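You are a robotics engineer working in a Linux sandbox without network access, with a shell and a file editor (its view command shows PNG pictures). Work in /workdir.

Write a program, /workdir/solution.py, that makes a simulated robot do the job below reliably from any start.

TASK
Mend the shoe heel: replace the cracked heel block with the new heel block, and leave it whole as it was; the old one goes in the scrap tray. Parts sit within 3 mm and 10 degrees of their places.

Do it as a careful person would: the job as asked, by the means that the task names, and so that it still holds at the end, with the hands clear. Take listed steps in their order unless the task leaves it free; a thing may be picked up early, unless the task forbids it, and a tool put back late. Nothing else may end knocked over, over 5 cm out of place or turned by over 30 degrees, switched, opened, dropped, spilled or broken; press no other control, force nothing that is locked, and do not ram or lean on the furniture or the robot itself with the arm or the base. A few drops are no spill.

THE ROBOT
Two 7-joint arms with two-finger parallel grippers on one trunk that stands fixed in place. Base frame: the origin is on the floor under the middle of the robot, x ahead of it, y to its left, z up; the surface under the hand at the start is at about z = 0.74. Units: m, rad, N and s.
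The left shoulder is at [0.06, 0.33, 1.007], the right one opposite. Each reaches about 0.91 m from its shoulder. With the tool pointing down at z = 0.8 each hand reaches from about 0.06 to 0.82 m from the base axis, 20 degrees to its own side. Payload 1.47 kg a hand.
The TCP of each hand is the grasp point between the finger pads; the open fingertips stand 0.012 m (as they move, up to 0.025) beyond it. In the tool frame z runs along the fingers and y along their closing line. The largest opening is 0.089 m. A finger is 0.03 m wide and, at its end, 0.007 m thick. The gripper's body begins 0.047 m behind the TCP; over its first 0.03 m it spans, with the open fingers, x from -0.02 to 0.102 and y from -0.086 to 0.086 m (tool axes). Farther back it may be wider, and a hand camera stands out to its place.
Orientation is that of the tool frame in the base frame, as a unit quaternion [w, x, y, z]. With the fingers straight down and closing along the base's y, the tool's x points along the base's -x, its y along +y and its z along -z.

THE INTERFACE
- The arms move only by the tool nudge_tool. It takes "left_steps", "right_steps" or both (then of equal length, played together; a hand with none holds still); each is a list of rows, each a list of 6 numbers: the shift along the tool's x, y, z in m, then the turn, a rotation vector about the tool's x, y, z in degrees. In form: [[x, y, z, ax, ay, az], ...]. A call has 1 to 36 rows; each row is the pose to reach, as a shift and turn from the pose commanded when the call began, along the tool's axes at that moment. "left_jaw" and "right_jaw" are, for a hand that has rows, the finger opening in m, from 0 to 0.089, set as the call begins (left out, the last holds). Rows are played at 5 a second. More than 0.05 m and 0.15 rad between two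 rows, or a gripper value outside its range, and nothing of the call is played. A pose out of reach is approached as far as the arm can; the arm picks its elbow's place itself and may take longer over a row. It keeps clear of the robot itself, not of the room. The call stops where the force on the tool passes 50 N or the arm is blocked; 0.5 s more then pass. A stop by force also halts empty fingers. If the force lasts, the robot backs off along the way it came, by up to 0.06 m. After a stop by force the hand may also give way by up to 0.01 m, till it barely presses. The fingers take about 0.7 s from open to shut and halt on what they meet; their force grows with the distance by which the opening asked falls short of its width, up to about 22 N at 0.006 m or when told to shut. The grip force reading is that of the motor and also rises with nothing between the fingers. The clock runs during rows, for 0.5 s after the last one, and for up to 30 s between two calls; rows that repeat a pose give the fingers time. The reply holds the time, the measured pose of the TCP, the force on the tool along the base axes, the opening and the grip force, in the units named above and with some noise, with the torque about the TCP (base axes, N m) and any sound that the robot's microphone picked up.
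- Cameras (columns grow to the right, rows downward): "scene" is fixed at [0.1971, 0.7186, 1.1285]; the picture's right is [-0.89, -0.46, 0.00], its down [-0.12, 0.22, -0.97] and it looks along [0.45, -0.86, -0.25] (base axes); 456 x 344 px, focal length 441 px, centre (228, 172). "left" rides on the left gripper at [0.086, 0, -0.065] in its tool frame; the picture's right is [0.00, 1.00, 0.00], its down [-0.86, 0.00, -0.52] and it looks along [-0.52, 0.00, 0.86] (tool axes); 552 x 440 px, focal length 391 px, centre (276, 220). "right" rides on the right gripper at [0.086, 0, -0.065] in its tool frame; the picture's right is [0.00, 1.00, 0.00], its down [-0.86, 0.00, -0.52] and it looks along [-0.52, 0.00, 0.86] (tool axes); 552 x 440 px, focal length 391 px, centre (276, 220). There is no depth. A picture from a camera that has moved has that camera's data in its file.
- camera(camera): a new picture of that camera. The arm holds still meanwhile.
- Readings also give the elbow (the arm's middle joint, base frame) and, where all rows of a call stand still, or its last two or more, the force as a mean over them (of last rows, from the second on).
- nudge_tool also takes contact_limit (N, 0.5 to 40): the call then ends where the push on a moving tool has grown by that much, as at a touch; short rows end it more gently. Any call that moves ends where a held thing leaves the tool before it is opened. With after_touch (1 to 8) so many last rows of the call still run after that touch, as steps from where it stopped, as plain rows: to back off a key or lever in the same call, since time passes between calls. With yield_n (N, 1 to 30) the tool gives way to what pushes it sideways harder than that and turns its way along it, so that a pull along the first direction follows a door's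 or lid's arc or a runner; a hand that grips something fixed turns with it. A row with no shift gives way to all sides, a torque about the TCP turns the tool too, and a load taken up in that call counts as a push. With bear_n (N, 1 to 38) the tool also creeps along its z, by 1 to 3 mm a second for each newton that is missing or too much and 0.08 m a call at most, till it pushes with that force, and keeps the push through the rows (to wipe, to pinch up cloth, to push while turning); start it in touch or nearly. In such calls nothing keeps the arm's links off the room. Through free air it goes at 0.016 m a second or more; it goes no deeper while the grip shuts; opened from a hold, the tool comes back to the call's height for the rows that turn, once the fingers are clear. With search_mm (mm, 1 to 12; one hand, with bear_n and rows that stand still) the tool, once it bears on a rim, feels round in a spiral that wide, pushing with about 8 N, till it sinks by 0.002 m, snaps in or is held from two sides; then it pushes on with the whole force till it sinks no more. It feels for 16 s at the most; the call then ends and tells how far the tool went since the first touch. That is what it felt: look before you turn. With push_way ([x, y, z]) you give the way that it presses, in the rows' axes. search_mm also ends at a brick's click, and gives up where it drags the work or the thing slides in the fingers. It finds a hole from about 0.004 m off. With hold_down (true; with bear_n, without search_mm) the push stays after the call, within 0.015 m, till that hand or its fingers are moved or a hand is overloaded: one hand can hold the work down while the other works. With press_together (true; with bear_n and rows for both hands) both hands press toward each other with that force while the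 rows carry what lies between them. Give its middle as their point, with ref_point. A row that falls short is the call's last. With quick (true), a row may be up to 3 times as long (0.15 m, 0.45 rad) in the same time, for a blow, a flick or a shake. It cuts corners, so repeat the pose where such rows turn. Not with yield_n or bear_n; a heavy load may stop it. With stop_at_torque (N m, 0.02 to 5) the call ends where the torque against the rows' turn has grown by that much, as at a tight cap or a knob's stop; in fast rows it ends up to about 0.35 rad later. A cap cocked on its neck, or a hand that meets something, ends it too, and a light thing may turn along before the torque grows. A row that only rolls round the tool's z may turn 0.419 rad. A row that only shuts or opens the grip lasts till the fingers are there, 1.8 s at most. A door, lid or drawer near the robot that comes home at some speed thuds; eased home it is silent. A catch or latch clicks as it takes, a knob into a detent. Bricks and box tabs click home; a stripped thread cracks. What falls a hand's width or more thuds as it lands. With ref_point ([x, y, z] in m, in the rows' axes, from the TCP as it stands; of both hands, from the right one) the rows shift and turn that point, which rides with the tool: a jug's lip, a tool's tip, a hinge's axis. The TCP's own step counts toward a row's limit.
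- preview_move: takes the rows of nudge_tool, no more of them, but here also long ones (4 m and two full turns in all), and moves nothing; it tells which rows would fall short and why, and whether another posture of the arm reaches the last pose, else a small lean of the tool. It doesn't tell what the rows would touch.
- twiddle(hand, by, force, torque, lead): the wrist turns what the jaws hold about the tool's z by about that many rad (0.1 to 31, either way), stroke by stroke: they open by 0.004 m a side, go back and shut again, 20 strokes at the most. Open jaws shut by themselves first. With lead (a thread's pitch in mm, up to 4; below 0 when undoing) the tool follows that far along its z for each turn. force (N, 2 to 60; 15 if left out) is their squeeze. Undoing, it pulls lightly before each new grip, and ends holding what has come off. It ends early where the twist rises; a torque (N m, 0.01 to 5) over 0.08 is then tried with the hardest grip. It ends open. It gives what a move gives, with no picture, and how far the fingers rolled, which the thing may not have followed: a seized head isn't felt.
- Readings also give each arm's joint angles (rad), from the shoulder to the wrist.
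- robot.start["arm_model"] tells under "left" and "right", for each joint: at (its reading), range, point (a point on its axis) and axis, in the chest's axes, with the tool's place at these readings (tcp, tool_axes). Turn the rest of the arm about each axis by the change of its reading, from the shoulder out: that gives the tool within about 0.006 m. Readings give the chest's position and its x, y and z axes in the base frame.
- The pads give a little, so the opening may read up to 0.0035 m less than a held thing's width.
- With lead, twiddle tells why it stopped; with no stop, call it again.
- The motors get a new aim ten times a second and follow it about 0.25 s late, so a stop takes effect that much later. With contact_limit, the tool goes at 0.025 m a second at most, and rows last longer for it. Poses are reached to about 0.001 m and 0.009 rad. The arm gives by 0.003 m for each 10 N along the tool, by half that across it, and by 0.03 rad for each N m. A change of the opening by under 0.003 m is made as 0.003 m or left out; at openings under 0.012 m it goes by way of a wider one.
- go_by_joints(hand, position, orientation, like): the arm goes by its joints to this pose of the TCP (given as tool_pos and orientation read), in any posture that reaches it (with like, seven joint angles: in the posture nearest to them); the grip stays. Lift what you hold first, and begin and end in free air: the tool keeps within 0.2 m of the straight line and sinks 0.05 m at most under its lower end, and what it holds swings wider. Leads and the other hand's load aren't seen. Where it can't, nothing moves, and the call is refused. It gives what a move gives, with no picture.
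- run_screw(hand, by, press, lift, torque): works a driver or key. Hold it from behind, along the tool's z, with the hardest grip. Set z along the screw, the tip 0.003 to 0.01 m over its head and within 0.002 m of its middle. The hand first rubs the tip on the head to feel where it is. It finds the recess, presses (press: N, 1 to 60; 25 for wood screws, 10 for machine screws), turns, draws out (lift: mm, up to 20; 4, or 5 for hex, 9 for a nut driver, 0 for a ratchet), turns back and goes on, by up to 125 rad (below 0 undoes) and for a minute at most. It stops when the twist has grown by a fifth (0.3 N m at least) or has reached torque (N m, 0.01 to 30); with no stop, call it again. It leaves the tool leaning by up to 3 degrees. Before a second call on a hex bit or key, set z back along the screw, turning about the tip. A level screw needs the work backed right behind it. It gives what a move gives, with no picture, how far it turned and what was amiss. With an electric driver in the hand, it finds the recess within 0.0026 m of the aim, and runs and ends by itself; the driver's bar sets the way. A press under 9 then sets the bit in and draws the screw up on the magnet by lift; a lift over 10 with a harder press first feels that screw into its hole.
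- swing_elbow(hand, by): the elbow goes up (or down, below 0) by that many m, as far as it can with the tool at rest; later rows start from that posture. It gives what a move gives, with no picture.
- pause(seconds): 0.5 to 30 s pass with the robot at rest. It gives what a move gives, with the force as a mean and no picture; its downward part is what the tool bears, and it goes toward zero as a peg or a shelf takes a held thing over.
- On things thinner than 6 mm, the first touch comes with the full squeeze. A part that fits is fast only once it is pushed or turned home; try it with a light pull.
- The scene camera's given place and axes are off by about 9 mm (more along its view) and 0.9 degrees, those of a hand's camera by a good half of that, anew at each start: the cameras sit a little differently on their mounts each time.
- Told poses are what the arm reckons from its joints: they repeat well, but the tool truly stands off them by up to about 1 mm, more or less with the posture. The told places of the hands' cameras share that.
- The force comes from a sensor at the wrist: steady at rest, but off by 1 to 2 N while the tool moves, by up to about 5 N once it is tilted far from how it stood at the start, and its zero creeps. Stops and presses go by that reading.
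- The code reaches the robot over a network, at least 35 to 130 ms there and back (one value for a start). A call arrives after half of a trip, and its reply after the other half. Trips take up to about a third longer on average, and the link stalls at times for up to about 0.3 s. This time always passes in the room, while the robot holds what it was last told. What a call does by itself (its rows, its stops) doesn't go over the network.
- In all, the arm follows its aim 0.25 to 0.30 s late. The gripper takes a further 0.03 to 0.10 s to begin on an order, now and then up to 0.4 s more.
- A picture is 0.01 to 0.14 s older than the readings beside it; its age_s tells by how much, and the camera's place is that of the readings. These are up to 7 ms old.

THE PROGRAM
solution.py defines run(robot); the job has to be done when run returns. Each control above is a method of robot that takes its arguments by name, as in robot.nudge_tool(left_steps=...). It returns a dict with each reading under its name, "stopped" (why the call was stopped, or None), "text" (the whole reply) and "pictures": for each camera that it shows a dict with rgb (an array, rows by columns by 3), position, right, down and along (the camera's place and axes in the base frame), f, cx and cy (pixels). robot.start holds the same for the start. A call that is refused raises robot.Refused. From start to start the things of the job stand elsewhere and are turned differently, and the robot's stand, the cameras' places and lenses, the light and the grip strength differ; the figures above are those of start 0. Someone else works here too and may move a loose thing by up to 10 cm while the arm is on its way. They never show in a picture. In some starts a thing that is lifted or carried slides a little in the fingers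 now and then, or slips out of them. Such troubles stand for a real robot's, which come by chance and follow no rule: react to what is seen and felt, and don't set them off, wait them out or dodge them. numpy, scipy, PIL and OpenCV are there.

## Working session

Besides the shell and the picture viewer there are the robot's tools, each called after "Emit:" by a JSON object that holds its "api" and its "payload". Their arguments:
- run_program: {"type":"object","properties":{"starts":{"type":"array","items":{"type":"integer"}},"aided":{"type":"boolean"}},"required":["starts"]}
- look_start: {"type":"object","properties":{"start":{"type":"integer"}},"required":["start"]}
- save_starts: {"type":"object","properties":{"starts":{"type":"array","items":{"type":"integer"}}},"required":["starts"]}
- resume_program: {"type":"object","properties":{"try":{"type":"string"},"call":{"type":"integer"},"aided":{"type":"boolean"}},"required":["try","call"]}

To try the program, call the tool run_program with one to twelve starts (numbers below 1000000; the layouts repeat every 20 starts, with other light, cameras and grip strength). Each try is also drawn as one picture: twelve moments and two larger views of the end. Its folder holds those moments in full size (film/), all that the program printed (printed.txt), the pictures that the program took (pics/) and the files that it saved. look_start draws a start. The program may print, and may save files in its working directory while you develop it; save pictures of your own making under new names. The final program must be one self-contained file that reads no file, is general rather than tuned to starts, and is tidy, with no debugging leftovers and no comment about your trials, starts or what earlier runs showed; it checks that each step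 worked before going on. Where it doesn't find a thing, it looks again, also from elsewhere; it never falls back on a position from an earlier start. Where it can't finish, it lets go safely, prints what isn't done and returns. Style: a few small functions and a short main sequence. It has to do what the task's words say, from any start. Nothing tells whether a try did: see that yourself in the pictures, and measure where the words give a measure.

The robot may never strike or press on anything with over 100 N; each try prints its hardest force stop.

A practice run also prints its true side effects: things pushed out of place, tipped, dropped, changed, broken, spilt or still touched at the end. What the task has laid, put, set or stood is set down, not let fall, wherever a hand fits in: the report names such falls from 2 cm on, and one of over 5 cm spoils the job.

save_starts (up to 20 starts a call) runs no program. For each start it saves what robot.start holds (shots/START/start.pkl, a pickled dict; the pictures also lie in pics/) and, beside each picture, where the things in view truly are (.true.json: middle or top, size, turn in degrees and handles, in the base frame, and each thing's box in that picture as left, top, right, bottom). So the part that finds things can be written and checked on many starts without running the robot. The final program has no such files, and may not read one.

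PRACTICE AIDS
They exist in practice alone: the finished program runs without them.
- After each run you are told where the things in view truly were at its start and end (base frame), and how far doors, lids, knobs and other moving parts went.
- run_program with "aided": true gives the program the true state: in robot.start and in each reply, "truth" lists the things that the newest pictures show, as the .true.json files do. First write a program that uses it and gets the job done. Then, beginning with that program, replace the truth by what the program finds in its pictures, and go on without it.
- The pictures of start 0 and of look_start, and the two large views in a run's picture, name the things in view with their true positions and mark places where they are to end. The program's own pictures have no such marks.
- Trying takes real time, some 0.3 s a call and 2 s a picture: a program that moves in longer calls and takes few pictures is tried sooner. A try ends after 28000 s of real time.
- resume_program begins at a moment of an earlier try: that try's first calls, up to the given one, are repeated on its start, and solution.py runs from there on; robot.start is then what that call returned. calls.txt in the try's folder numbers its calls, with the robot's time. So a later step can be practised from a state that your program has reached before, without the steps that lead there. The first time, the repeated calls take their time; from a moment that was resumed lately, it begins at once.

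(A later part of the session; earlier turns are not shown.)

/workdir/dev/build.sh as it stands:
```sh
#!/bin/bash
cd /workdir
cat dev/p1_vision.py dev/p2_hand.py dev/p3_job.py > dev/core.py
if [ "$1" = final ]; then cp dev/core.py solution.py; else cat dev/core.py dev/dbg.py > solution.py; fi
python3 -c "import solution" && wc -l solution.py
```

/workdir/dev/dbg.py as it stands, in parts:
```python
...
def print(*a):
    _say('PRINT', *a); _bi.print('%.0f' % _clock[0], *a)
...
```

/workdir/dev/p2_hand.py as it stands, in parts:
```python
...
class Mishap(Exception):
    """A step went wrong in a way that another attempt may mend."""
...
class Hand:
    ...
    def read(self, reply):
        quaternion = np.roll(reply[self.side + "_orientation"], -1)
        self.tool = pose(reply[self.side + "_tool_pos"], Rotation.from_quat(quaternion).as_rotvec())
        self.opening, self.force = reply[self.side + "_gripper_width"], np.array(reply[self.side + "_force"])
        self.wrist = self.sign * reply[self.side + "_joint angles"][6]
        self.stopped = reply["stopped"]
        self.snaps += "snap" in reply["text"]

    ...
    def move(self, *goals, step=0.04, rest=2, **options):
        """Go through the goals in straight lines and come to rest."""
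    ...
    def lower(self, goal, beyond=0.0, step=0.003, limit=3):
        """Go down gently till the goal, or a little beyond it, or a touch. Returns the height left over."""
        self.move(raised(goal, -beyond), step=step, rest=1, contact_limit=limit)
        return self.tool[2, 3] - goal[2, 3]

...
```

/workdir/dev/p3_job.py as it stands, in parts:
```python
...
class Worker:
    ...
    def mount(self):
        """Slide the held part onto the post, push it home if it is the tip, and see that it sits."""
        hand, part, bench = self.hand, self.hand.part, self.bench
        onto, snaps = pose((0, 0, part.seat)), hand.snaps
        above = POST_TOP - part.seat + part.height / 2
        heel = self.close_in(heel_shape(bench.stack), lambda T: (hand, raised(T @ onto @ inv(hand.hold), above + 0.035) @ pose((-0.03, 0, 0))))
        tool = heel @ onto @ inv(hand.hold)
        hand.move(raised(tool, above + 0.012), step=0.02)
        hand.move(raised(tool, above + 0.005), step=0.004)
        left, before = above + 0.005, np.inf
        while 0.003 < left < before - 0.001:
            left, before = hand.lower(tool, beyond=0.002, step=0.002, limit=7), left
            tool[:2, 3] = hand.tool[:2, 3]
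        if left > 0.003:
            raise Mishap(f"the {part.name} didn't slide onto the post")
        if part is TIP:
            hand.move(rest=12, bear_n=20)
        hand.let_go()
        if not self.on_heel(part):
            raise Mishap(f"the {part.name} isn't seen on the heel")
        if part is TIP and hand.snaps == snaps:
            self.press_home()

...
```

```bash
cd /workdir && for s in 2 11 8 17; do echo "== $s"; grep -n "PRINT" runs/009_start$s/log.txt; done; grep -n -B22 -A14 "slipped" runs/009_start2/log.txt | cut -c1-230 | head -120
```

```text
== 2
149: 150.8 c83  PRINT Trying again: the heel band slipped out of the fingers.
175: 172.6 c97  PRINT Trying again: the heel band slipped out of the fingers.
221: 208.6 c121 PRINT Trying again: the rubber heel tip has moved.
276: 257.6 c151 PRINT The heel is mended.
== 11
213: 217.0 c116 PRINT Trying again: the rubber heel tip slipped out of the fingers.
260: 254.5 c140 PRINT The heel is mended.
== 8
199: 201.9 c110 PRINT The heel is mended.
== 17
131: 136.4 c71  PRINT Trying again: the new heel block didn't slide onto the post.
196: 198.1 c104 PRINT Trying again: the rubber heel tip has moved.
233: 231.0 c124 PRINT The heel is mended.
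127- 130.8 c71  >> on_heel new heel block
128- 131.9 c72      r 3 {'right_jaw': 0.06} [0.6014, 0.0707, 0.9434] F [-0.1, -0.3, 0.1] w 0.0597 j7 117  
129- 131.9 c72  LOOK #20 right (0.6014 0.0707 0.9434) y-75.5 t0.1
130- 131.9 c73    search heel brown [20] 81  q 0.00 None  0.0s
131- 131.9 c73    search heel red [20] 81  q 0.79 (0.6022 0.0702 0.0000) y-76.1 t0.0 ERR 0.2 -0.8 0.0 yaw -1.1 (true tilt 0) 0.1s
132- 131.9 c73  >> pick heel band
133- 137.1 c74      r 22  [0.3001, -0.4204, 1.1298] F [-0.1, -0.2, 0.1] w 0.0597 j7 -74  
134- 140.8 c75      l 15 {'left_jaw': 0.06} [0.5453, 0.435, 0.8243] F [0.1, -0.1, 0.2] w 0.0597 j7 -74  
135- 140.8 c75  LOOK #21 left (0.5453 0.4350 0.8243) y-74.8 t0.3
136- 140.8 c76    search heel band gold [21] 81  q 0.88 (0.5448 0.4375 0.7444) y-74.7 t0.0 ERR -0.2 -0.5 0.4 yaw 0.3 (true tilt 0) 0.1s
137- 142.2 c77      l 3 {'left_jaw': 0.06} [0.5461, 0.4356, 0.8253] F [-0.2, -0.3, 0.3] w 0.0597 j7 -74  
138- 142.2 c77  >> lower (0.5453 0.4356 0.7653) y-74.7 t0.0
139- 145.5 c78      l 14 {'contact_limit': 4} [0.5454, 0.4356, 0.7652] F [-0.2, -0.2, 0.3] w 0.0597 j7 -69  
140- 145.5 c78  << left -0.1 mm
141- 145.5 c78  LOOK #22 left (0.5454 0.4356 0.7652) y-74.8 t0.2
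142- 145.5 c79    search heel band gold [22] 81  q 0.87 (0.5447 0.4375 0.7445) y-74.4 t0.0 ERR -0.3 -0.5 0.5 yaw 0.6 (true tilt 0) 0.1s
143- 147.7 c80      l 5 {'left_jaw': 0.0} [0.5453, 0.4356, 0.7653] F [0.1, -0.2, 0.3] w 0.0429 j7 -69  
144- 147.7 c80  LOOK #23 left (0.5453 0.4356 0.7653) y-74.8 t0.2
145- 147.7 c81    hold heel band q 0.90 at [-2.1  0.  20.8] change [ 0. -0. -0.] [-0.  0.  0.] bias [ 0.9  0.7 -0.2] ERR -0.2 -0.4 -0.5 yaw 0.2 (true tilt 0)
146- 149.5 c82      l 6  [0.5454, 0.4359, 0.7953] F [0.2, -0.1, -0.2] w 0.0429 j7 -71  
147- 149.5 c82  >> mount
148- 150.8 c83      l 16  [0.5453, 0.4358, 0.9412] F [-0.1, 0.0, -0.5] w 0.0 j7 -82 stopped in row 4 (left hand): the held thing left the tool; the commanded pose is now the  
149: 150.8 c83  PRINT Trying again: the heel band slipped out of the fingers.
150- 150.8 c83  >> recover heel band
151- 152.4 c84      l 4 {'left_jaw': 0.007} [0.5456, 0.4358, 0.9409] F [-0.1, -0.1, 0.1] w 0.008 j7 -82  
152- 154.0 c85      l 5  [0.5446, 0.4359, 0.9917] F [0.1, -0.1, -0.1] w 0.008 j7 -84  
153- 154.0 c85  >> pick heel band
154- 156.0 c86      l 7 {'left_jaw': 0.06} [0.5455, 0.4339, 0.8249] F [0.1, -0.1, 0.1] w 0.0604 j7 -73  
155- 156.0 c86  LOOK #24 left (0.5455 0.4339 0.8249) y-74.6 t0.2
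156- 156.0 c87    search heel band gold [24] 81  q 0.22 (0.5470 0.4469 0.7445) y96.9 t0.0 ERR 4.0 -26.1 0.5 yaw 89.9 (true tilt 0) 0.1s
157- 156.0 c87    search heel band gold [24] 1435 free q 0.20 (0.5526 0.4483 0.7522) y114.9 t25.5 ERR 9.6 -24.7 8.2 yaw 107.9 (true tilt 0) 0.2s
158- 156.0 c87    search heel band gold [24] 19781  q 0.56 (0.5435 0.4743 0.7445) y-82.1 t0.0 ERR 0.5 1.3 0.5 yaw -89.1 (true tilt 0) 0.2s
159- 159.3 c88      l 11 {'left_jaw': 0.06} [0.5439, 0.4724, 0.8253] F [0.2, -0.1, 0.1] w 0.0604 j7 -84  
160- 159.3 c88  LOOK #25 left (0.5439 0.4724 0.8253) y-81.9 t0.2
161- 159.3 c89    search heel band gold [25] 81  q 0.84 (0.5427 0.4731 0.7444) y6.0 t0.0 ERR -0.3 0.1 0.4 yaw -1.0 (true tilt 0) 0.1s
162- 164.4 c90      l 22 {'left_jaw': 0.06} [0.5445, 0.4728, 0.8254] F [0.0, -0.1, 0.2] w 0.0604 j7 1  
163- 164.4 c90  LOOK #26 left (0.5445 0.4728 0.8254) y6.2 t0.1
164- 164.4 c91    search heel band gold [26] 81  q 0.85 (0.5430 0.4728 0.7445) y7.0 t0.0 ERR 0.0 -0.2 0.5 yaw 0.0 (true tilt 0) 0.1s
165- 165.7 c92      l 3 {'left_jaw': 0.06} [0.5444, 0.4727, 0.8252] F [0.0, -0.1, 0.2] w 0.0604 j7 2  
166- 165.7 c92  >> lower (0.5450 0.4730 0.7653) y7.0 t0.0
167- 168.9 c93      l 13 {'contact_limit': 4} [0.545, 0.4738, 0.7651] F [-0.2, -0.2, 0.4] w 0.0604 j7 6  
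168- 168.9 c93  << left -0.2 mm
169- 168.9 c93  LOOK #27 left (0.5450 0.4738 0.7651) y7.2 t0.0
170- 168.9 c94    search heel band gold [27] 81  q 0.80 (0.5427 0.4732 0.7445) y7.4 t0.0 ERR -0.3 0.2 0.5 yaw 0.4 (true tilt 0) 0.1s
171- 171.0 c95      l 5 {'left_jaw': 0.0} [0.5452, 0.4737, 0.7653] F [-0.1, -0.2, 0.1] w 0.0429 j7 6  
172- 171.0 c95  LOOK #28 left (0.5452 0.4737 0.7653) y7.2 t0.1
173- 171.0 c96    hold heel band q 0.84 at [-2.6  0.  20.8] change [-0. -0. -0.] [ 0.  0. -0.] bias [ 1.3  1.2 -1. ] ERR -0.4 0.3 -0.5 yaw 0.2 (true tilt 0)
174- 172.6 c97      l 6  [0.5452, 0.4731, 0.7949] F [-0.1, -0.1, 0.0] w 0.0148 j7 4 stopped in row 6 (left hand): the held thing left the tool; the commanded pose is now the  
175: 172.6 c97  PRINT Trying again: the heel band slipped out of the fingers.
176- 172.6 c97  >> recover heel band
177- 174.2 c98      l 4 {'left_jaw': 0.0218} [0.5452, 0.4731, 0.7948] F [0.0, -0.1, 0.0] w 0.0217 j7 4  
178- 175.8 c99      l 5  [0.545, 0.4736, 0.8452] F [-0.2, -0.1, 0.1] w 0.0217 j7 1  
179- 175.8 c99  >> pick heel band
180- 177.0 c100     l 3 {'left_jaw': 0.06} [0.5476, 0.473, 0.8251] F [-0.1, -0.1, 0.0] w 0.0597 j7 2  
181- 177.0 c100 LOOK #29 left (0.5476 0.4730 0.8251) y7.2 t0.0
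182- 177.0 c101   search heel band gold [29] 81  q 0.85 (0.5412 0.4735 0.7445) y7.7 t0.0 ERR 0.2 0.5 0.5 yaw 0.7 (true tilt 0) 0.1s
183- 178.3 c102     l 3 {'left_jaw': 0.06} [0.5437, 0.4736, 0.8255] F [-0.1, 0.0, 0.1] w 0.0597 j7 3  
184- 178.3 c102 >> lower (0.5432 0.4738 0.7653) y7.7 t0.0
185- 181.7 c103     l 14 {'contact_limit': 4} [0.543, 0.4736, 0.7656] F [0.0, -0.1, 0.2] w 0.0597 j7 8  
186- 181.7 c103 << left 0.3 mm
187- 181.7 c103 LOOK #30 left (0.5430 0.4736 0.7656) y7.7 t0.0
188- 181.7 c104   search heel band gold [30] 81  q 0.81 (0.5409 0.4736 0.7445) y8.2 t0.0 ERR -0.1 0.6 0.5 yaw 1.2 (true tilt 0) 0.1s
189- 183.6 c105     l 5 {'left_jaw': 0.0} [0.543, 0.4736, 0.7657] F [0.1, -0.1, 0.2] w 0.0429 j7 8  
```

```bash
cd /workdir && sed -n 208,240p runs/009_start2/log.txt | cut -c1-230; echo ======; sed -n 200,235p runs/009_start11/log.txt | cut -c1-230; echo =====; sed -n 100,160p runs/009_start17/log.txt | cut -c1-260
```

```text
 200.3 c116   search heel red [33] 81  q 0.00 None  0.0s
 200.3 c116   search heel gold [33] 81  q 0.82 (0.6023 0.0701 0.0000) y-75.3 t0.0 ERR 0.3 -0.9 0.0 yaw -0.3 (true tilt 0) 0.1s
 200.3 c116 >> pick rubber heel tip
 203.9 c117     l 14 {'left_jaw': 0.06} [0.5917, 0.3375, 0.8245] F [-0.3, 0.0, 0.3] w 0.0597 j7 -50  
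 203.9 c117 LOOK #34 left (0.5917 0.3375 0.8245) y-74.9 t0.2
 203.9 c118   search rubber heel tip black [34] 81  q 0.74 (0.5927 0.3374 0.7454) y-74.7 t0.0 ERR -0.3 0.4 0.4 yaw 0.3 (true tilt 0) 0.1s
 205.2 c119     l 3 {'left_jaw': 0.06} [0.5935, 0.336, 0.8258] F [-0.2, -0.1, 0.1] w 0.0597 j7 -50  
 205.2 c119 >> lower (0.5932 0.3355 0.7657) y-74.7 t0.0
 208.6 c120     l 14 {'contact_limit': 4} [0.5932, 0.3349, 0.7653] F [-0.1, 0.0, 0.3] w 0.0597 j7 -46  
 208.6 c120 << left -0.4 mm
 208.6 c120 LOOK #35 left (0.5932 0.3349 0.7653) y-74.9 t0.2
 208.6 c121   search rubber heel tip black [35] 81  q 0.00 None  0.0s
 208.6 c121   search rubber heel tip black [35] 1435 free q 0.00 None  0.0s
 208.6 c121 PRINT Trying again: the rubber heel tip has moved.
 208.6 c121 >> recover rubber heel tip
 210.2 c122     l 4 {'left_jaw': 0.06670000000000001} [0.5932, 0.335, 0.7654] F [-0.1, 0.0, 0.6] w 0.0669 j7 -45  
 211.8 c123     l 5  [0.5933, 0.3352, 0.8162] F [0.0, 0.1, 0.1] w 0.0669 j7 -49  
 211.8 c123 >> pick rubber heel tip
 212.9 c124     l 3 {'left_jaw': 0.06} [0.5931, 0.3355, 0.8251] F [0.0, -0.2, 0.1] w 0.0597 j7 -49  
 212.9 c124 LOOK #36 left (0.5931 0.3355 0.8251) y-74.5 t0.2
 212.9 c125   search rubber heel tip black [36] 81  q 0.00 None  0.0s
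 212.9 c125   search rubber heel tip black [36] 1435 free q 0.00 None  0.0s
 212.9 c125   search rubber heel tip black [36] 19781  q 0.59 (0.6665 0.3775 0.7455) y-46.0 t0.0 ERR 0.5 0.5 0.5 yaw 0.0 (true tilt 0) 0.1s
 220.7 c126     l 35 {'left_jaw': 0.06} [0.6679, 0.3759, 0.966] F [-0.2, -0.1, 0.2] w 0.0597 j7 141  
 220.7 c126 LOOK #37 left (0.6679 0.3759 0.9660) y133.9 t0.1
 220.7 c127   search rubber heel tip black [37] 81  q 0.72 (0.6664 0.3781 0.7455) y-45.8 t0.0 ERR 0.4 1.1 0.5 yaw 0.2 (true tilt 0) 0.1s
 222.0 c128     l 3 {'left_jaw': 0.06} [0.6679, 0.3767, 0.9658] F [-0.2, 0.0, 0.3] w 0.0597 j7 141  
 222.0 c128 LOOK #38 left (0.6679 0.3767 0.9658) y133.9 t0.1
 222.0 c129   search rubber heel tip black [38] 81  q 0.72 (0.6664 0.3779 0.7455) y-45.7 t0.0 ERR 0.4 0.9 0.5 yaw 0.3 (true tilt 0) 0.1s
 223.3 c130     l 3 {'left_jaw': 0.06} [0.6679, 0.3767, 0.9658] F [-0.1, 0.0, 0.4] w 0.0597 j7 141  
 223.3 c130 LOOK #39 left (0.6679 0.3767 0.9658) y134.4 t0.1
 223.3 c131   search rubber heel tip black [39] 81  q 0.72 (0.6663 0.3779 0.7455) y-45.7 t0.0 ERR 0.3 0.9 0.5 yaw 0.3 (true tilt 0) 0.1s
 225.2 c132     l 6 {'left_jaw': 0.06} [0.6671, 0.3762, 0.8251] F [-0.3, 0.1, 0.2] w 0.0597 j7 145  
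======
 206.5 c110     l 3 {'left_jaw': 0.06} [0.6418, 0.2857, 0.8379] F [-0.1, 0.4, 0.4] w 0.0595 j7 -122  
 206.5 c110 >> lower (0.6419 0.2856 0.7778) y-91.2 t0.0
 210.0 c111     l 14 {'contact_limit': 4} [0.6418, 0.2855, 0.7779] F [0.2, 0.3, 0.3] w 0.0595 j7 -124  
 210.0 c111 << left 0.1 mm
 210.0 c111 LOOK #31 left (0.6418 0.2855 0.7779) y-91.2 t0.3
 210.0 c112   search rubber heel tip black [31] 81  q 0.55 (0.6420 0.2875 0.7577) y-91.4 t0.0 ERR -0.0 -0.5 0.7 yaw -0.4 (true tilt 0) 0.1s
 210.0 c112   search rubber heel tip black [31] 1435 free q 0.51 (0.6420 0.2818 0.7595) y-91.4 t9.1 ERR -0.0 -6.2 2.5 yaw -0.4 (true tilt 0) 0.2s
 212.5 c113     l 5 {'left_jaw': 0.0} [0.6419, 0.2855, 0.7783] F [0.1, 0.3, 0.3] w 0.0394 j7 -123  
 212.5 c113 LOOK #32 left (0.6419 0.2855 0.7783) y-91.1 t0.2
 212.5 c114   hold rubber heel tip q 0.57 at [-1.9 -0.  20.6] change [-0.  0. -0.] [-0. -0. -0.] bias [ 0.9  0.8 -0.8] ERR -0.1 -0.5 0.7 yaw -0.1 (true tilt 0)
 214.6 c115     l 6  [0.642, 0.285, 0.8078] F [0.1, 0.1, 0.0] w 0.0394 j7 -123  
 214.6 c115 >> mount
 217.0 c116     l 11  [0.6495, 0.1566, 0.952] F [0.1, 0.0, 0.5] w 0.0024 j7 -105 stopped in row 10 (left hand): the held thing left the tool; the commanded pose is now the ['heard: thud']
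 217.0 c116 PRINT Trying again: the rubber heel tip slipped out of the fingers.
 217.0 c116 >> recover rubber heel tip
 218.7 c117     l 4 {'left_jaw': 0.0094} [0.6495, 0.1568, 0.9518] F [0.1, 0.2, 0.0] w 0.0099 j7 -105  
 220.4 c118     l 5  [0.6497, 0.1564, 1.0018] F [0.3, 0.0, -0.1] w 0.0099 j7 -102  
 220.4 c118 >> on_heel rubber heel tip
 222.7 c119     l 6 {'left_jaw': 0.06} [0.6487, 0.1292, 0.9704] F [0.1, 0.1, 0.3] w 0.0595 j7 -101  
 222.7 c119 LOOK #33 left (0.6487 0.1292 0.9704) y-91.9 t0.3
 222.7 c120   search heel gold [33] 81  q 0.76 (0.6490 0.1299 -0.0000) y-91.8 t0.0 ERR 1.0 -0.1 -0.0 yaw 0.2 (true tilt 0) 0.1s
 222.7 c120   search heel black [33] 81  q 0.00 None  0.0s
 222.7 c120 >> pick rubber heel tip
 224.2 c121     l 3 {'left_jaw': 0.06} [0.6482, 0.1275, 0.9706] F [0.1, 0.1, 0.2] w 0.0595 j7 -100  
 224.2 c121 LOOK #34 left (0.6482 0.1275 0.9706) y-91.9 t0.4
 224.2 c122   search rubber heel tip black [34] 81  q 0.00 None  0.0s
 224.2 c122   search rubber heel tip black [34] 1435 free q 0.00 None  0.0s
 224.2 c122   search rubber heel tip black [34] 19791  q 0.76 (0.6653 0.3922 0.7575) y-111.9 t0.0 ERR -0.7 3.2 0.5 yaw 2.1 (true tilt 0) 0.1s
 227.8 c123     l 13 {'left_jaw': 0.06} [0.6643, 0.3905, 0.8378] F [0.2, 0.1, 0.2] w 0.0595 j7 -150  
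 227.8 c123 LOOK #35 left (0.6643 0.3905 0.8378) y-111.9 t0.1
 227.8 c124   search rubber heel tip black [35] 81  q 0.72 (0.6658 0.3894 0.7575) y-113.9 t0.0 ERR -0.2 0.4 0.5 yaw 0.1 (true tilt 0) 0.1s
 229.3 c125     l 3 {'left_jaw': 0.06} [0.6657, 0.3875, 0.8379] F [0.0, 0.1, 0.3] w 0.0595 j7 -151  
 229.3 c125 >> lower (0.6649 0.3876 0.7778) y-113.9 t0.0
 232.8 c126     l 14 {'contact_limit': 4} [0.6654, 0.387, 0.7779] F [-0.1, 0.3, 0.5] w 0.0595 j7 -153  
 232.8 c126 << left 0.1 mm
 232.8 c126 LOOK #36 left (0.6654 0.3870 0.7779) y-114.1 t0.1
=====
 107.3 c55      r 4 {'right_jaw': 0.0514} [0.4864, 0.0084, 0.7907] F [-0.2, 0.1, 0.0] w 0.0516 j7 34  
 109.0 c56      r 5  [0.4854, 0.008, 0.8405] F [-0.2, 0.1, -0.2] w 0.0516 j7 36  
 109.0 c56  LOOK #15 right (0.4854 0.0080 0.8405) y-5.2 t0.0
 109.0 c57    search cracked heel block grey [15] 180  q 0.88 (0.4879 0.0086 0.7684) y177.0 t0.0 ERR 0.9 -0.4 0.4 yaw -0.0 (true tilt 0) 0.1s
 109.0 c57  >> pick new heel block
 113.5 c58      r 18 {'right_jaw': 0.06} [0.5186, -0.3463, 0.8435] F [-0.3, 0.1, 0.0] w 0.0597 j7 72  
 113.5 c58  LOOK #16 right (0.5186 -0.3463 0.8435) y-82.0 t0.1
 113.5 c59    search new heel block red [16] 81  q 0.85 (0.5170 -0.3450 0.7644) y90.9 t0.0 ERR 0.0 -1.0 0.4 yaw 0.9 (true tilt 0) 0.1s
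 115.1 c60      r 3 {'right_jaw': 0.06} [0.5177, -0.3424, 0.8433] F [-0.2, -0.1, 0.2] w 0.0597 j7 79  
 115.1 c60  >> lower (0.5170 -0.3430 0.7833) y-89.1 t0.0
 118.3 c61      r 13 {'contact_limit': 4} [0.5167, -0.3431, 0.7832] F [-0.3, 0.0, 0.2] w 0.0597 j7 72  
 118.3 c61  << left -0.1 mm
 118.3 c61  LOOK #17 right (0.5167 -0.3431 0.7832) y-89.2 t0.1
 118.3 c62    search new heel block red [17] 81  q 0.63 (0.5168 -0.3445 0.7645) y90.6 t0.1 ERR -0.2 -0.5 0.5 yaw 0.6 (true tilt 0) 0.1s
 120.7 c63      r 5 {'right_jaw': 0.0} [0.5169, -0.3431, 0.7835] F [-0.1, 0.0, 0.2] w 0.0444 j7 72  
 120.7 c63  LOOK #18 right (0.5169 -0.3431 0.7835) y-89.2 t0.1
 120.7 c64    hold new heel block q 0.83 at [ 1.4 -0.  19. ] change [ 0. -0.  0.] [-0. -0. -0.] bias [ 0.1 -0.  -0.5] ERR -0.1 -0.5 0.5 yaw 0.8 (true tilt 0)
 122.8 c65      r 6  [0.517, -0.3425, 0.8134] F [-0.3, -0.3, -0.4] w 0.0444 j7 76  
 122.8 c65  >> mount
 129.3 c66      r 29  [0.6358, -0.046, 0.9569] F [0.0, 0.1, -0.3] w 0.0444 j7 -60  
 129.3 c66  LOOK #19 right (0.6358 -0.0460 0.9569) y81.2 t0.3
 129.3 c67    hold new heel block q 0.75 at [ 1.1 -0.  19.3] change [ 0.3 -0.  -0.3] [ 0.   0.1 -0.1] bias [ 0.1 -0.  -0.5] ERR -0.2 0.1 -0.4 yaw 0.1 (true tilt 0)
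 129.3 c67    search heel brown [19] 81  q 0.59 (0.6411 -0.0134 0.0000) y-95.3 t0.0 ERR 0.1 1.6 0.0 yaw 0.7 (true tilt 0) 0.1s
 131.0 c68      r 4  [0.6413, -0.015, 0.9345] F [-0.1, 0.0, -0.3] w 0.0444 j7 -61  
 132.5 c69      r 4  [0.6415, -0.0154, 0.9277] F [0.0, 0.0, -0.4] w 0.0444 j7 -61  
 132.5 c69  >> lower (0.6412 -0.0151 0.8829) y84.8 t0.1
 134.8 c70      r 25 {'contact_limit': 7} [0.6415, -0.0155, 0.9186] F [-0.7, -0.5, 0.6] w 0.0444 j7 -61 stopped in row 9 (right hand): the force on the tool changed by as much as was asked; the  
 134.8 c70  << left 35.7 mm
 134.8 c70  >> lower (0.6415 -0.0155 0.8829) y84.8 t0.1
 136.4 c71      r 20 {'contact_limit': 7} [0.6415, -0.0154, 0.9187] F [-0.7, -0.3, 0.5] w 0.0444 j7 -61 stopped in row 4 (right hand): the force on the tool changed by as much as was asked; the  
 136.4 c71  << left 35.8 mm
 136.4 c71  PRINT Trying again: the new heel block didn't slide onto the post.
 136.4 c71  >> recover new heel block
 138.1 c72      r 5  [0.6413, -0.0152, 0.9685] F [-0.2, 0.0, -0.2] w 0.0444 j7 -61  
 138.1 c72  >> mount
 139.8 c73      r 5  [0.6379, -0.0444, 0.9573] F [-0.2, 0.1, 0.0] w 0.0444 j7 -63  
 139.8 c73  LOOK #20 right (0.6379 -0.0444 0.9573) y84.9 t0.1
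 139.8 c74    hold new heel block q 0.77 at [ 1.1 -0.  19.3] change [-0. -0.  0.] [-0.   0.  -0.1] bias [ 0.1 -0.  -0.5] ERR -0.0 -0.3 -1.0 yaw 0.7 (true tilt 0)
 139.8 c74    search heel brown [20] 81  q 0.54 (0.6410 -0.0138 0.0000) y-94.9 t0.0 ERR 0.0 1.2 0.0 yaw 1.1 (true tilt 0) 0.1s
 141.5 c75      r 4  [0.6413, -0.0152, 0.9347] F [-0.2, 0.2, -0.2] w 0.0444 j7 -61  
 143.0 c76      r 4  [0.6418, -0.0152, 0.9274] F [-0.4, 0.0, -0.2] w 0.0444 j7 -61  
 143.0 c76  >> lower (0.6411 -0.0151 0.8828) y85.3 t0.1
 148.8 c77      r 25 {'contact_limit': 7} [0.6409, -0.0155, 0.8819] F [-1.3, -3.3, 3.1] w 0.0444 j7 -61  
 148.8 c77  << left -0.9 mm
 150.9 c78      r 4 {'right_jaw': 0.0514} [0.6409, -0.0155, 0.8819] F [-0.3, -0.3, 0.4] w 0.0516 j7 -61  
 152.6 c79      r 5  [0.6414, -0.0148, 0.9304] F [-0.3, 0.2, 0.0] w 0.0516 j7 -61  
 152.6 c79  >> on_heel new heel block
 153.9 c80      r 3 {'right_jaw': 0.06} [0.6405, -0.0135, 0.9428] F [-0.4, 0.1, 0.2] w 0.0597 j7 -61  
 153.9 c80  LOOK #21 right (0.6405 -0.0135 0.9428) y85.3 t0.2
 153.9 c81    search heel brown [21] 81  q 0.16 (0.6445 -0.0022 -0.0000) y51.6 t0.0 ERR 3.5 12.8 -0.0 yaw 147.6 (true tilt 0) 0.0s
 153.9 c81    search heel red [21] 81  q 0.61 (0.6410 -0.0138 0.0000) y-93.6 t0.0 ERR -0.0 1.2 0.0 yaw 2.4 (true tilt 0) 0.1s
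 153.9 c81  >> pick heel band
 161.1 c82      r 31 {'right_jaw': 0.06} [0.6702, -0.4549, 0.8246] F [-0.1, 0.3, -0.1] w 0.0597 j7 63  
 161.1 c82  LOOK #22 right (0.6702 -0.4549 0.8246) y-94.9 t0.4
 161.1 c83    search heel band gold [22] 81  q 0.89 (0.6715 -0.4542 0.7444) y-96.7 t0.0 ERR 0.5 -1.2 0.4 yaw -0.7 (true tilt 0) 0.1s
 162.9 c84      r 3 {'right_jaw': 0.06} [0.6716, -0.4554, 0.8255] F [-0.2, 0.2, 0.0] w 0.0597 j7 65  
 162.9 c84  >> lower (0.6712 -0.4562 0.7652) y-96.7 t0.0
 166.4 c85      r 14 {'contact_limit': 4} [0.6704, -0.4565, 0.7644] F [-0.1, -0.1, 0.2] w 0.0597 j7 63  
 166.4 c85  << left -0.8 mm
 166.4 c85  LOOK #23 right (0.6704 -0.4565 0.7644) y-96.6 t0.1
 166.4 c86    search heel band gold [23] 81  q 0.81 (0.6714 -0.4536 0.7444) y-96.8 t0.0 ERR 0.4 -0.6 0.4 yaw -0.8 (true tilt 0) 0.1s
```

```bash
cd /workdir && sed -n 66,74p runs/009_start17/calls.txt | cut -c1-200; cat > solution.py <<'EOF'
import numpy as np
def show(tag, r):
    print(tag, r['time_s'], r['right_tool_pos'], r['right_orientation'], r['right_force'], r['right_gripper_width'], (r['stopped'] or '')[:200], [l[:200] for l in r['text'].split('\n') if not l.startswith(('left', 'right', 'chest', 'time', 'stopped'))])
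def run(robot):
    show('start', robot.start)
    r = robot.nudge_tool(right_steps=[[0]*6]*3, bear_n=8, search_mm=3); show('search', r)
    r = robot.nudge_tool(right_steps=[[0]*6]*3); show('rest', r)
    r = robot.camera(camera='right')
EOF
```

```text
66 129.3 s nudge_tool
67 129.4 s camera
68 131.0 s nudge_tool
69 132.5 s nudge_tool
70 134.8 s nudge_tool
71 136.4 s nudge_tool
72 138.1 s nudge_tool
73 139.8 s nudge_tool
74 139.9 s camera
```

Emit:
{"api": "resume_program", "payload": {"try": "009_start17", "call": 70, "aided": true}}

```text
start 17: the program ran to its end; ended at 141 s after 3 calls; force stops 0; side effects: heel block is still touched; picture: runs/010_start17/film.png
truly, at the start (base frame, m): upturned shoe middle [0.632, -0.099, 0.823], turned -96.0 degrees; heel lift middle [0.641, -0.015, 0.847], turned -96.0 degrees; new heel block middle [0.517, -0.344, 0.764], turned 90.0 degrees; heel band middle [0.641, -0.015, 0.88], turned -96.0 degrees; rubber heel tip middle [0.641, -0.015, 0.891], turned -96.0 degrees; cracked heel block middle [0.641, -0.015, 0.863], turned -96.0 degrees; scrap tray top [0.494, 0.002, 0.756], turned -95.0 degrees; scrap tray middle [0.494, 0.002, 0.764], turned -95.0 degrees; heel work board middle [0.6, -0.053, 0.746], turned -88.0 degrees
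truly, at the end (base frame, m): upturned shoe middle [0.632, -0.099, 0.823], turned -96.0 degrees; heel lift middle [0.641, -0.015, 0.847], turned -96.0 degrees; new heel block middle [0.641, -0.014, 0.864], turned -96.0 degrees; heel band middle [0.671, -0.453, 0.744], turned -96.0 degrees; rubber heel tip middle [0.639, -0.313, 0.757], turned -142.0 degrees; cracked heel block middle [0.487, 0.009, 0.768], turned 177.0 degrees; scrap tray top [0.494, 0.002, 0.756], turned -95.0 degrees; heel work board middle [0.6, -0.053, 0.746], turned -88.0 degrees; scrap tray middle [0.494, 0.002, 0.764], turned -95.0 degrees; heel leaflet middle [0.92, 0.068, 0.873], turned -106.0 degrees
start 134.8 [0.6417, -0.0156, 0.9185] [0.001, 0.738, 0.675, 0.0] [-0.7, -0.5, 0.6] 0.0444 stopped in row 9 (right hand): the force on the tool changed by as much as was asked; the commanded pose now lies on the row's line, as far along as the tool got []
search 139.3 [0.6409, -0.0158, 0.8823] [-0.001, 0.737, 0.676, 0.001] [-0.2, -0.1, 0.5] 0.0444 stopped in row 3 (right hand): it sank and bears again, or is held from two sides; the commanded pose is now the measured one ['the right tool went since the first touch: [-0.0008, -0.0002, -0.0364]']
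rest 140.6 [0.641, -0.0158, 0.8823] [-0.001, 0.738, 0.675, 0.001] [-0.6, -0.1, 0.5] 0.0444  []
```

```bash
cd /workdir && python3 - <<'EOF'
p='dev/p3_job.py'
s=open(p).read()
old=s[s.index("        left, before = above + 0.005, np.inf\n"):s.index("            raise Mishap(f\"the {part.name} didn't slide onto the post\")")]
new='''        if hand.lower(tool, beyond=0.002, step=0.002, limit=7) > 0.003:
            hand.move(rest=3, bear_n=8, search_mm=3)
        if hand.tool[2, 3] - tool[2, 3] > 0.003:
'''
s=s.replace(old,new)
open(p,'w').write(s)
EOF
dev/build.sh
```

```text
943 solution.py
```

Emit:
{"api": "run_program", "payload": {"starts": [0,1,3,4,5,6,7,9,10,12], "aided": true}}

```text
start 0: the program ran to its end; ended at 211 s after 113 calls; force stops 0; side effects: none; picture: runs/011_start0/film.png
truly, at the start (base frame, m): upturned shoe middle [0.538, -0.205, 0.823], turned -88.0 degrees; heel lift middle [0.536, -0.121, 0.847], turned -88.0 degrees; new heel block middle [0.594, -0.429, 0.752], turned -160.0 degrees; heel band middle [0.536, -0.121, 0.88], turned -88.0 degrees; rubber heel tip middle [0.536, -0.121, 0.891], turned -88.0 degrees; cracked heel block middle [0.536, -0.121, 0.863], turned -88.0 degrees; scrap tray top [0.49, 0.1, 0.756], turned -85.0 degrees; scrap tray middle [0.49, 0.1, 0.764], turned -85.0 degrees
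truly, at the end (base frame, m): upturned shoe middle [0.538, -0.205, 0.823], turned -88.0 degrees; heel lift middle [0.536, -0.121, 0.847], turned -88.0 degrees; new heel block middle [0.536, -0.121, 0.863], turned -88.0 degrees; heel band middle [0.536, -0.121, 0.88], turned -88.0 degrees; rubber heel tip middle [0.536, -0.121, 0.891], turned -88.0 degrees; cracked heel block middle [0.491, 0.101, 0.768], turned 6.0 degrees; scrap tray top [0.49, 0.1, 0.756], turned -85.0 degrees
205 The heel is mended.
t=211 calls=113 pics=32

start 1: the program ran to its end; ended at 181 s after 105 calls; force stops 10, the hardest at 55 N; side effects: none; picture: runs/011_start1/film.png
truly, at the start (base frame, m): upturned shoe middle [0.51, -0.021, 0.823], turned -105.0 degrees; heel lift middle [0.532, 0.06, 0.847], turned -105.0 degrees; new heel block middle [0.362, -0.234, 0.761], turned 91.0 degrees; heel band middle [0.532, 0.06, 0.88], turned -105.0 degrees; rubber heel tip middle [0.532, 0.06, 0.891], turned -105.0 degrees; cracked heel block middle [0.532, 0.06, 0.863], turned -105.0 degrees; scrap tray top [0.466, 0.264, 0.756], turned -89.0 degrees; scrap tray middle [0.466, 0.264, 0.764], turned -89.0 degrees; heel work board middle [0.489, 0.064, 0.746], turned -89.0 degrees; heel leaflet middle [0.778, 0.254, 0.873], turned -87.0 degrees
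truly, at the end (base frame, m): upturned shoe middle [0.511, -0.021, 0.823], turned -105.0 degrees; heel lift middle [0.532, 0.061, 0.847], turned -105.0 degrees; new heel block middle [0.532, 0.061, 0.863], turned -106.0 degrees; heel band middle [0.45, 0.524, 0.744], turned -60.0 degrees; rubber heel tip middle [0.527, 0.424, 0.745], turned -60.0 degrees; cracked heel block middle [0.468, 0.263, 0.768], turned 1.0 degrees; scrap tray top [0.466, 0.264, 0.756], turned -89.0 degrees; scrap tray middle [0.466, 0.264, 0.764], turned -89.0 degrees
125 Trying again: the left arm didn't get where it was sent.
131 Trying again: the left arm didn't get where it was sent.
136 Trying again: the left arm didn't get where it was sent.
141 Trying again: the left arm didn't get where it was sent.
146 Trying again: the left arm didn't get where it was sent.
152 Trying again: the left arm didn't get where it was sent.
158 Trying again: the left arm didn't get where it was sent.
163 Trying again: the left arm didn't get where it was sent.
168 Trying again: the left arm didn't get where it was sent.
173 Trying again: the left arm didn't get where it was sent.
175 Not done: the new heel block couldn't be brought to its place.
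t=181 calls=105 pics=29

start 3: the program ran to its end; ended at 233 s after 126 calls; force stops 0; side effects: none; picture: runs/011_start3/film.png
truly, at the start (base frame, m): upturned shoe middle [0.63, 0.02, 0.823], turned -89.0 degrees; heel lift middle [0.63, 0.104, 0.847], turned -89.0 degrees; new heel block middle [0.63, -0.324, 0.752], turned -52.0 degrees; heel band middle [0.63, 0.104, 0.88], turned -89.0 degrees; rubber heel tip middle [0.63, 0.104, 0.891], turned -89.0 degrees; cracked heel block middle [0.63, 0.104, 0.863], turned -89.0 degrees; scrap tray top [0.61, 0.214, 0.756], turned -91.0 degrees; heel work board middle [0.627, 0.014, 0.746], turned -91.0 degrees
truly, at the end (base frame, m): upturned shoe middle [0.63, 0.02, 0.823], turned -89.0 degrees; heel lift middle [0.629, 0.104, 0.847], turned -89.0 degrees; new heel block middle [0.63, 0.104, 0.863], turned -89.0 degrees; heel band middle [0.629, 0.104, 0.88], turned -89.0 degrees; rubber heel tip middle [0.63, 0.104, 0.891], turned -89.0 degrees; cracked heel block middle [0.613, 0.214, 0.768], turned 0.0 degrees; scrap tray top [0.61, 0.214, 0.756], turned -91.0 degrees
227 The heel is mended.
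t=233 calls=126 pics=35

start 4: the program ran to its end; ended at 243 s after 130 calls; force stops 0; side effects: none; picture: runs/011_start4/film.png
truly, at the start (base frame, m): upturned shoe middle [0.685, 0.125, 0.823], turned -56.0 degrees; heel lift middle [0.638, 0.195, 0.847], turned -56.0 degrees; new heel block middle [0.681, -0.232, 0.752], turned 95.0 degrees; heel band middle [0.638, 0.195, 0.88], turned -56.0 degrees; rubber heel tip middle [0.638, 0.195, 0.891], turned -56.0 degrees; cracked heel block middle [0.638, 0.195, 0.863], turned -56.0 degrees; scrap tray top [0.673, 0.357, 0.756], turned -92.0 degrees
truly, at the end (base frame, m): upturned shoe middle [0.685, 0.125, 0.823], turned -56.0 degrees; heel lift middle [0.638, 0.195, 0.847], turned -56.0 degrees; new heel block middle [0.638, 0.195, 0.863], turned -56.0 degrees; heel band middle [0.639, 0.195, 0.88], turned -56.0 degrees; rubber heel tip middle [0.638, 0.195, 0.891], turned -56.0 degrees; cracked heel block middle [0.676, 0.357, 0.768], turned -2.0 degrees; scrap tray top [0.674, 0.357, 0.756], turned -92.0 degrees
237 The heel is mended.
t=243 calls=130 pics=36

start 5: the program ran to its end; ended at 182 s after 108 calls; force stops 10, the hardest at 52 N; side effects: none; picture: runs/011_start5/film.png
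truly, at the start (base frame, m): upturned shoe middle [0.498, 0.045, 0.823], turned -115.0 degrees; heel lift middle [0.533, 0.122, 0.847], turned -115.0 degrees; new heel block middle [0.411, -0.258, 0.761], turned -83.0 degrees; heel band middle [0.533, 0.121, 0.88], turned -115.0 degrees; rubber heel tip middle [0.533, 0.121, 0.891], turned -115.0 degrees; cracked heel block middle [0.533, 0.122, 0.863], turned -115.0 degrees; scrap tray top [0.457, 0.264, 0.756], turned -89.0 degrees; scrap tray middle [0.457, 0.264, 0.764], turned -89.0 degrees; heel work board middle [0.482, 0.065, 0.746], turned -89.0 degrees
truly, at the end (base frame, m): upturned shoe middle [0.498, 0.045, 0.823], turned -115.0 degrees; heel lift middle [0.533, 0.122, 0.847], turned -121.0 degrees; new heel block middle [0.508, 0.086, 0.864], turned -106.0 degrees; heel band middle [0.442, -0.136, 0.756], turned -114.0 degrees; rubber heel tip middle [0.519, 0.424, 0.745], turned -70.0 degrees; cracked heel block middle [0.456, 0.263, 0.768], turned 2.0 degrees; scrap tray top [0.457, 0.264, 0.756], turned -89.0 degrees; scrap tray middle [0.457, 0.264, 0.764], turned -89.0 degrees
125 Trying again: the right arm didn't get where it was sent.
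131 Trying again: the right arm didn't get where it was sent.
136 Trying again: the right arm didn't get where it was sent.
141 Trying again: the right arm didn't get where it was sent.
147 Trying again: the right arm didn't get where it was sent.
152 Trying again: the right arm didn't get where it was sent.
157 Trying again: the right arm didn't get where it was sent.
162 Trying again: the right arm didn't get where it was sent.
168 Trying again: the right arm didn't get where it was sent.
173 Trying again: the right arm didn't get where it was sent.
175 Not done: the new heel block couldn't be brought to its place.
t=182 calls=108 pics=29

start 6: the program ran to its end; ended at 237 s after 127 calls; force stops 0; side effects: none; picture: runs/011_start6/film.png
truly, at the start (base frame, m): upturned shoe middle [0.64, 0.03, 0.823], turned -85.0 degrees; heel lift middle [0.632, 0.114, 0.847], turned -85.0 degrees; new heel block middle [0.611, -0.28, 0.759], turned 48.0 degrees; heel band middle [0.632, 0.114, 0.88], turned -85.0 degrees; rubber heel tip middle [0.632, 0.114, 0.891], turned -85.0 degrees; cracked heel block middle [0.632, 0.114, 0.863], turned -85.0 degrees; scrap tray top [0.653, 0.251, 0.756], turned -88.0 degrees; scrap tray middle [0.653, 0.251, 0.764], turned -88.0 degrees
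truly, at the end (base frame, m): upturned shoe middle [0.64, 0.03, 0.823], turned -85.0 degrees; heel lift middle [0.633, 0.115, 0.847], turned -85.0 degrees; new heel block middle [0.633, 0.114, 0.863], turned -85.0 degrees; heel band middle [0.633, 0.114, 0.88], turned -85.0 degrees; rubber heel tip middle [0.633, 0.114, 0.891], turned -84.0 degrees; cracked heel block middle [0.655, 0.251, 0.768], turned 3.0 degrees; scrap tray top [0.653, 0.251, 0.756], turned -88.0 degrees
231 The heel is mended.
t=237 calls=127 pics=35

start 7: the program ran to its end; ended at 224 s after 123 calls; force stops 0; side effects: none; picture: runs/011_start7/film.png
truly, at the start (base frame, m): upturned shoe middle [0.449, -0.052, 0.823], turned -115.0 degrees; heel lift middle [0.485, 0.025, 0.847], turned -115.0 degrees; new heel block middle [0.488, -0.302, 0.764], turned 131.0 degrees; heel band middle [0.485, 0.025, 0.88], turned -115.0 degrees; rubber heel tip middle [0.485, 0.024, 0.891], turned -115.0 degrees; cracked heel block middle [0.485, 0.025, 0.863], turned -115.0 degrees; scrap tray top [0.438, 0.191, 0.756], turned -86.0 degrees; scrap tray middle [0.438, 0.191, 0.764], turned -86.0 degrees; heel work board middle [0.472, -0.007, 0.746], turned -86.0 degrees; heel leaflet middle [0.78, 0.116, 0.873], turned -92.0 degrees
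truly, at the end (base frame, m): upturned shoe middle [0.449, -0.052, 0.823], turned -115.0 degrees; heel lift middle [0.485, 0.024, 0.847], turned -115.0 degrees; new heel block middle [0.486, 0.025, 0.863], turned -116.0 degrees; heel band middle [0.486, 0.025, 0.88], turned -114.0 degrees; rubber heel tip middle [0.485, 0.024, 0.891], turned -114.0 degrees; cracked heel block middle [0.438, 0.191, 0.768], turned 4.0 degrees; scrap tray top [0.438, 0.191, 0.756], turned -86.0 degrees
59 Trying again: the heel band slipped out of the fingers.
218 The heel is mended.
t=224 calls=123 pics=35

start 9: the program ran to its end; ended at 318 s after 184 calls; force stops 1, the hardest at 50 N; side effects: none; picture: runs/011_start9/film.png
truly, at the start (base frame, m): upturned shoe middle [0.551, -0.086, 0.823], turned -77.0 degrees; heel lift middle [0.532, -0.004, 0.847], turned -77.0 degrees; new heel block middle [0.447, -0.366, 0.761], turned -130.0 degrees; heel band middle [0.532, -0.004, 0.88], turned -77.0 degrees; rubber heel tip middle [0.532, -0.004, 0.891], turned -77.0 degrees; cracked heel block middle [0.532, -0.004, 0.863], turned -77.0 degrees; scrap tray top [0.535, 0.158, 0.756], turned -90.0 degrees; heel work board middle [0.553, -0.042, 0.746], turned -90.0 degrees; scrap tray middle [0.535, 0.158, 0.764], turned -90.0 degrees
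truly, at the end (base frame, m): upturned shoe middle [0.551, -0.086, 0.823], turned -77.0 degrees; heel lift middle [0.532, -0.004, 0.847], turned -77.0 degrees; new heel block middle [0.532, -0.004, 0.863], turned -75.0 degrees; heel band middle [0.532, -0.004, 0.88], turned -75.0 degrees; rubber heel tip middle [0.532, -0.004, 0.891], turned -73.0 degrees; cracked heel block middle [0.534, 0.158, 0.768], turned -1.0 degrees; scrap tray top [0.535, 0.158, 0.756], turned -90.0 degrees
58 Trying again: the heel band slipped out of the fingers.
77 Trying again: the heel band slipped out of the fingers.
157 Trying again: the right arm didn't get where it was sent.
186 Trying again: the new heel block didn't slide onto the post.
206 Trying again: the new heel block isn't seen on the heel.
312 The heel is mended.
t=318 calls=184 pics=54

start 10: the program ran to its end; ended at 144 s after 100 calls; force stops 0; side effects: none; picture: runs/011_start10/film.png
truly, at the start (base frame, m): upturned shoe middle [0.583, 0.006, 0.823], turned -108.0 degrees; heel lift middle [0.61, 0.086, 0.847], turned -108.0 degrees; new heel block middle [0.536, -0.229, 0.764], turned 17.0 degrees; heel band middle [0.61, 0.086, 0.88], turned -108.0 degrees; rubber heel tip middle [0.61, 0.086, 0.891], turned -108.0 degrees; cracked heel block middle [0.61, 0.086, 0.863], turned -108.0 degrees; scrap tray top [0.61, 0.252, 0.756], turned -94.0 degrees; scrap tray middle [0.61, 0.252, 0.764], turned -94.0 degrees; heel work board middle [0.614, 0.051, 0.746], turned -94.0 degrees
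truly, at the end (base frame, m): upturned shoe middle [0.583, 0.006, 0.823], turned -108.0 degrees; heel lift middle [0.61, 0.086, 0.847], turned -108.0 degrees; new heel block middle [0.536, -0.229, 0.764], turned 17.0 degrees; heel band middle [0.61, 0.086, 0.88], turned -108.0 degrees; rubber heel tip middle [0.61, 0.086, 0.891], turned -108.0 degrees; cracked heel block middle [0.61, 0.086, 0.863], turned -108.0 degrees; scrap tray top [0.61, 0.252, 0.756], turned -94.0 degrees
29 Trying again: the rubber heel tip has moved.
41 Trying again: the rubber heel tip has moved.
53 Trying again: the rubber heel tip has moved.
64 Trying again: the rubber heel tip has moved.
76 Trying again: the rubber heel tip has moved.
87 Trying again: the rubber heel tip has moved.
99 Trying again: the rubber heel tip has moved.
110 Trying again: the rubber heel tip has moved.
122 Trying again: the rubber heel tip has moved.
133 Trying again: the rubber heel tip has moved.
138 Not done: the rubber heel tip couldn't be brought to its place.
t=144 calls=100 pics=33

start 12: the program ran to its end; ended at 202 s after 113 calls; force stops 0; side effects: none; picture: runs/011_start12/film.png
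truly, at the start (base frame, m): upturned shoe middle [0.522, -0.037, 0.823], turned -72.0 degrees; heel lift middle [0.496, 0.043, 0.847], turned -72.0 degrees; new heel block middle [0.432, -0.278, 0.758], turned 45.0 degrees; heel band middle [0.496, 0.043, 0.88], turned -72.0 degrees; rubber heel tip middle [0.496, 0.043, 0.891], turned -72.0 degrees; cracked heel block middle [0.496, 0.043, 0.863], turned -72.0 degrees; scrap tray top [0.5, 0.26, 0.756], turned -90.0 degrees; scrap tray middle [0.5, 0.26, 0.764], turned -90.0 degrees; heel work board middle [0.52, 0.06, 0.746], turned -90.0 degrees
truly, at the end (base frame, m): upturned shoe middle [0.522, -0.037, 0.823], turned -72.0 degrees; heel lift middle [0.496, 0.043, 0.847], turned -72.0 degrees; new heel block middle [0.496, 0.043, 0.863], turned -72.0 degrees; heel band middle [0.496, 0.043, 0.88], turned -72.0 degrees; rubber heel tip middle [0.496, 0.043, 0.891], turned -70.0 degrees; cracked heel block middle [0.501, 0.26, 0.768], turned 0.0 degrees; scrap tray top [0.5, 0.26, 0.756], turned -90.0 degrees
196 The heel is mended.
t=202 calls=113 pics=31
```

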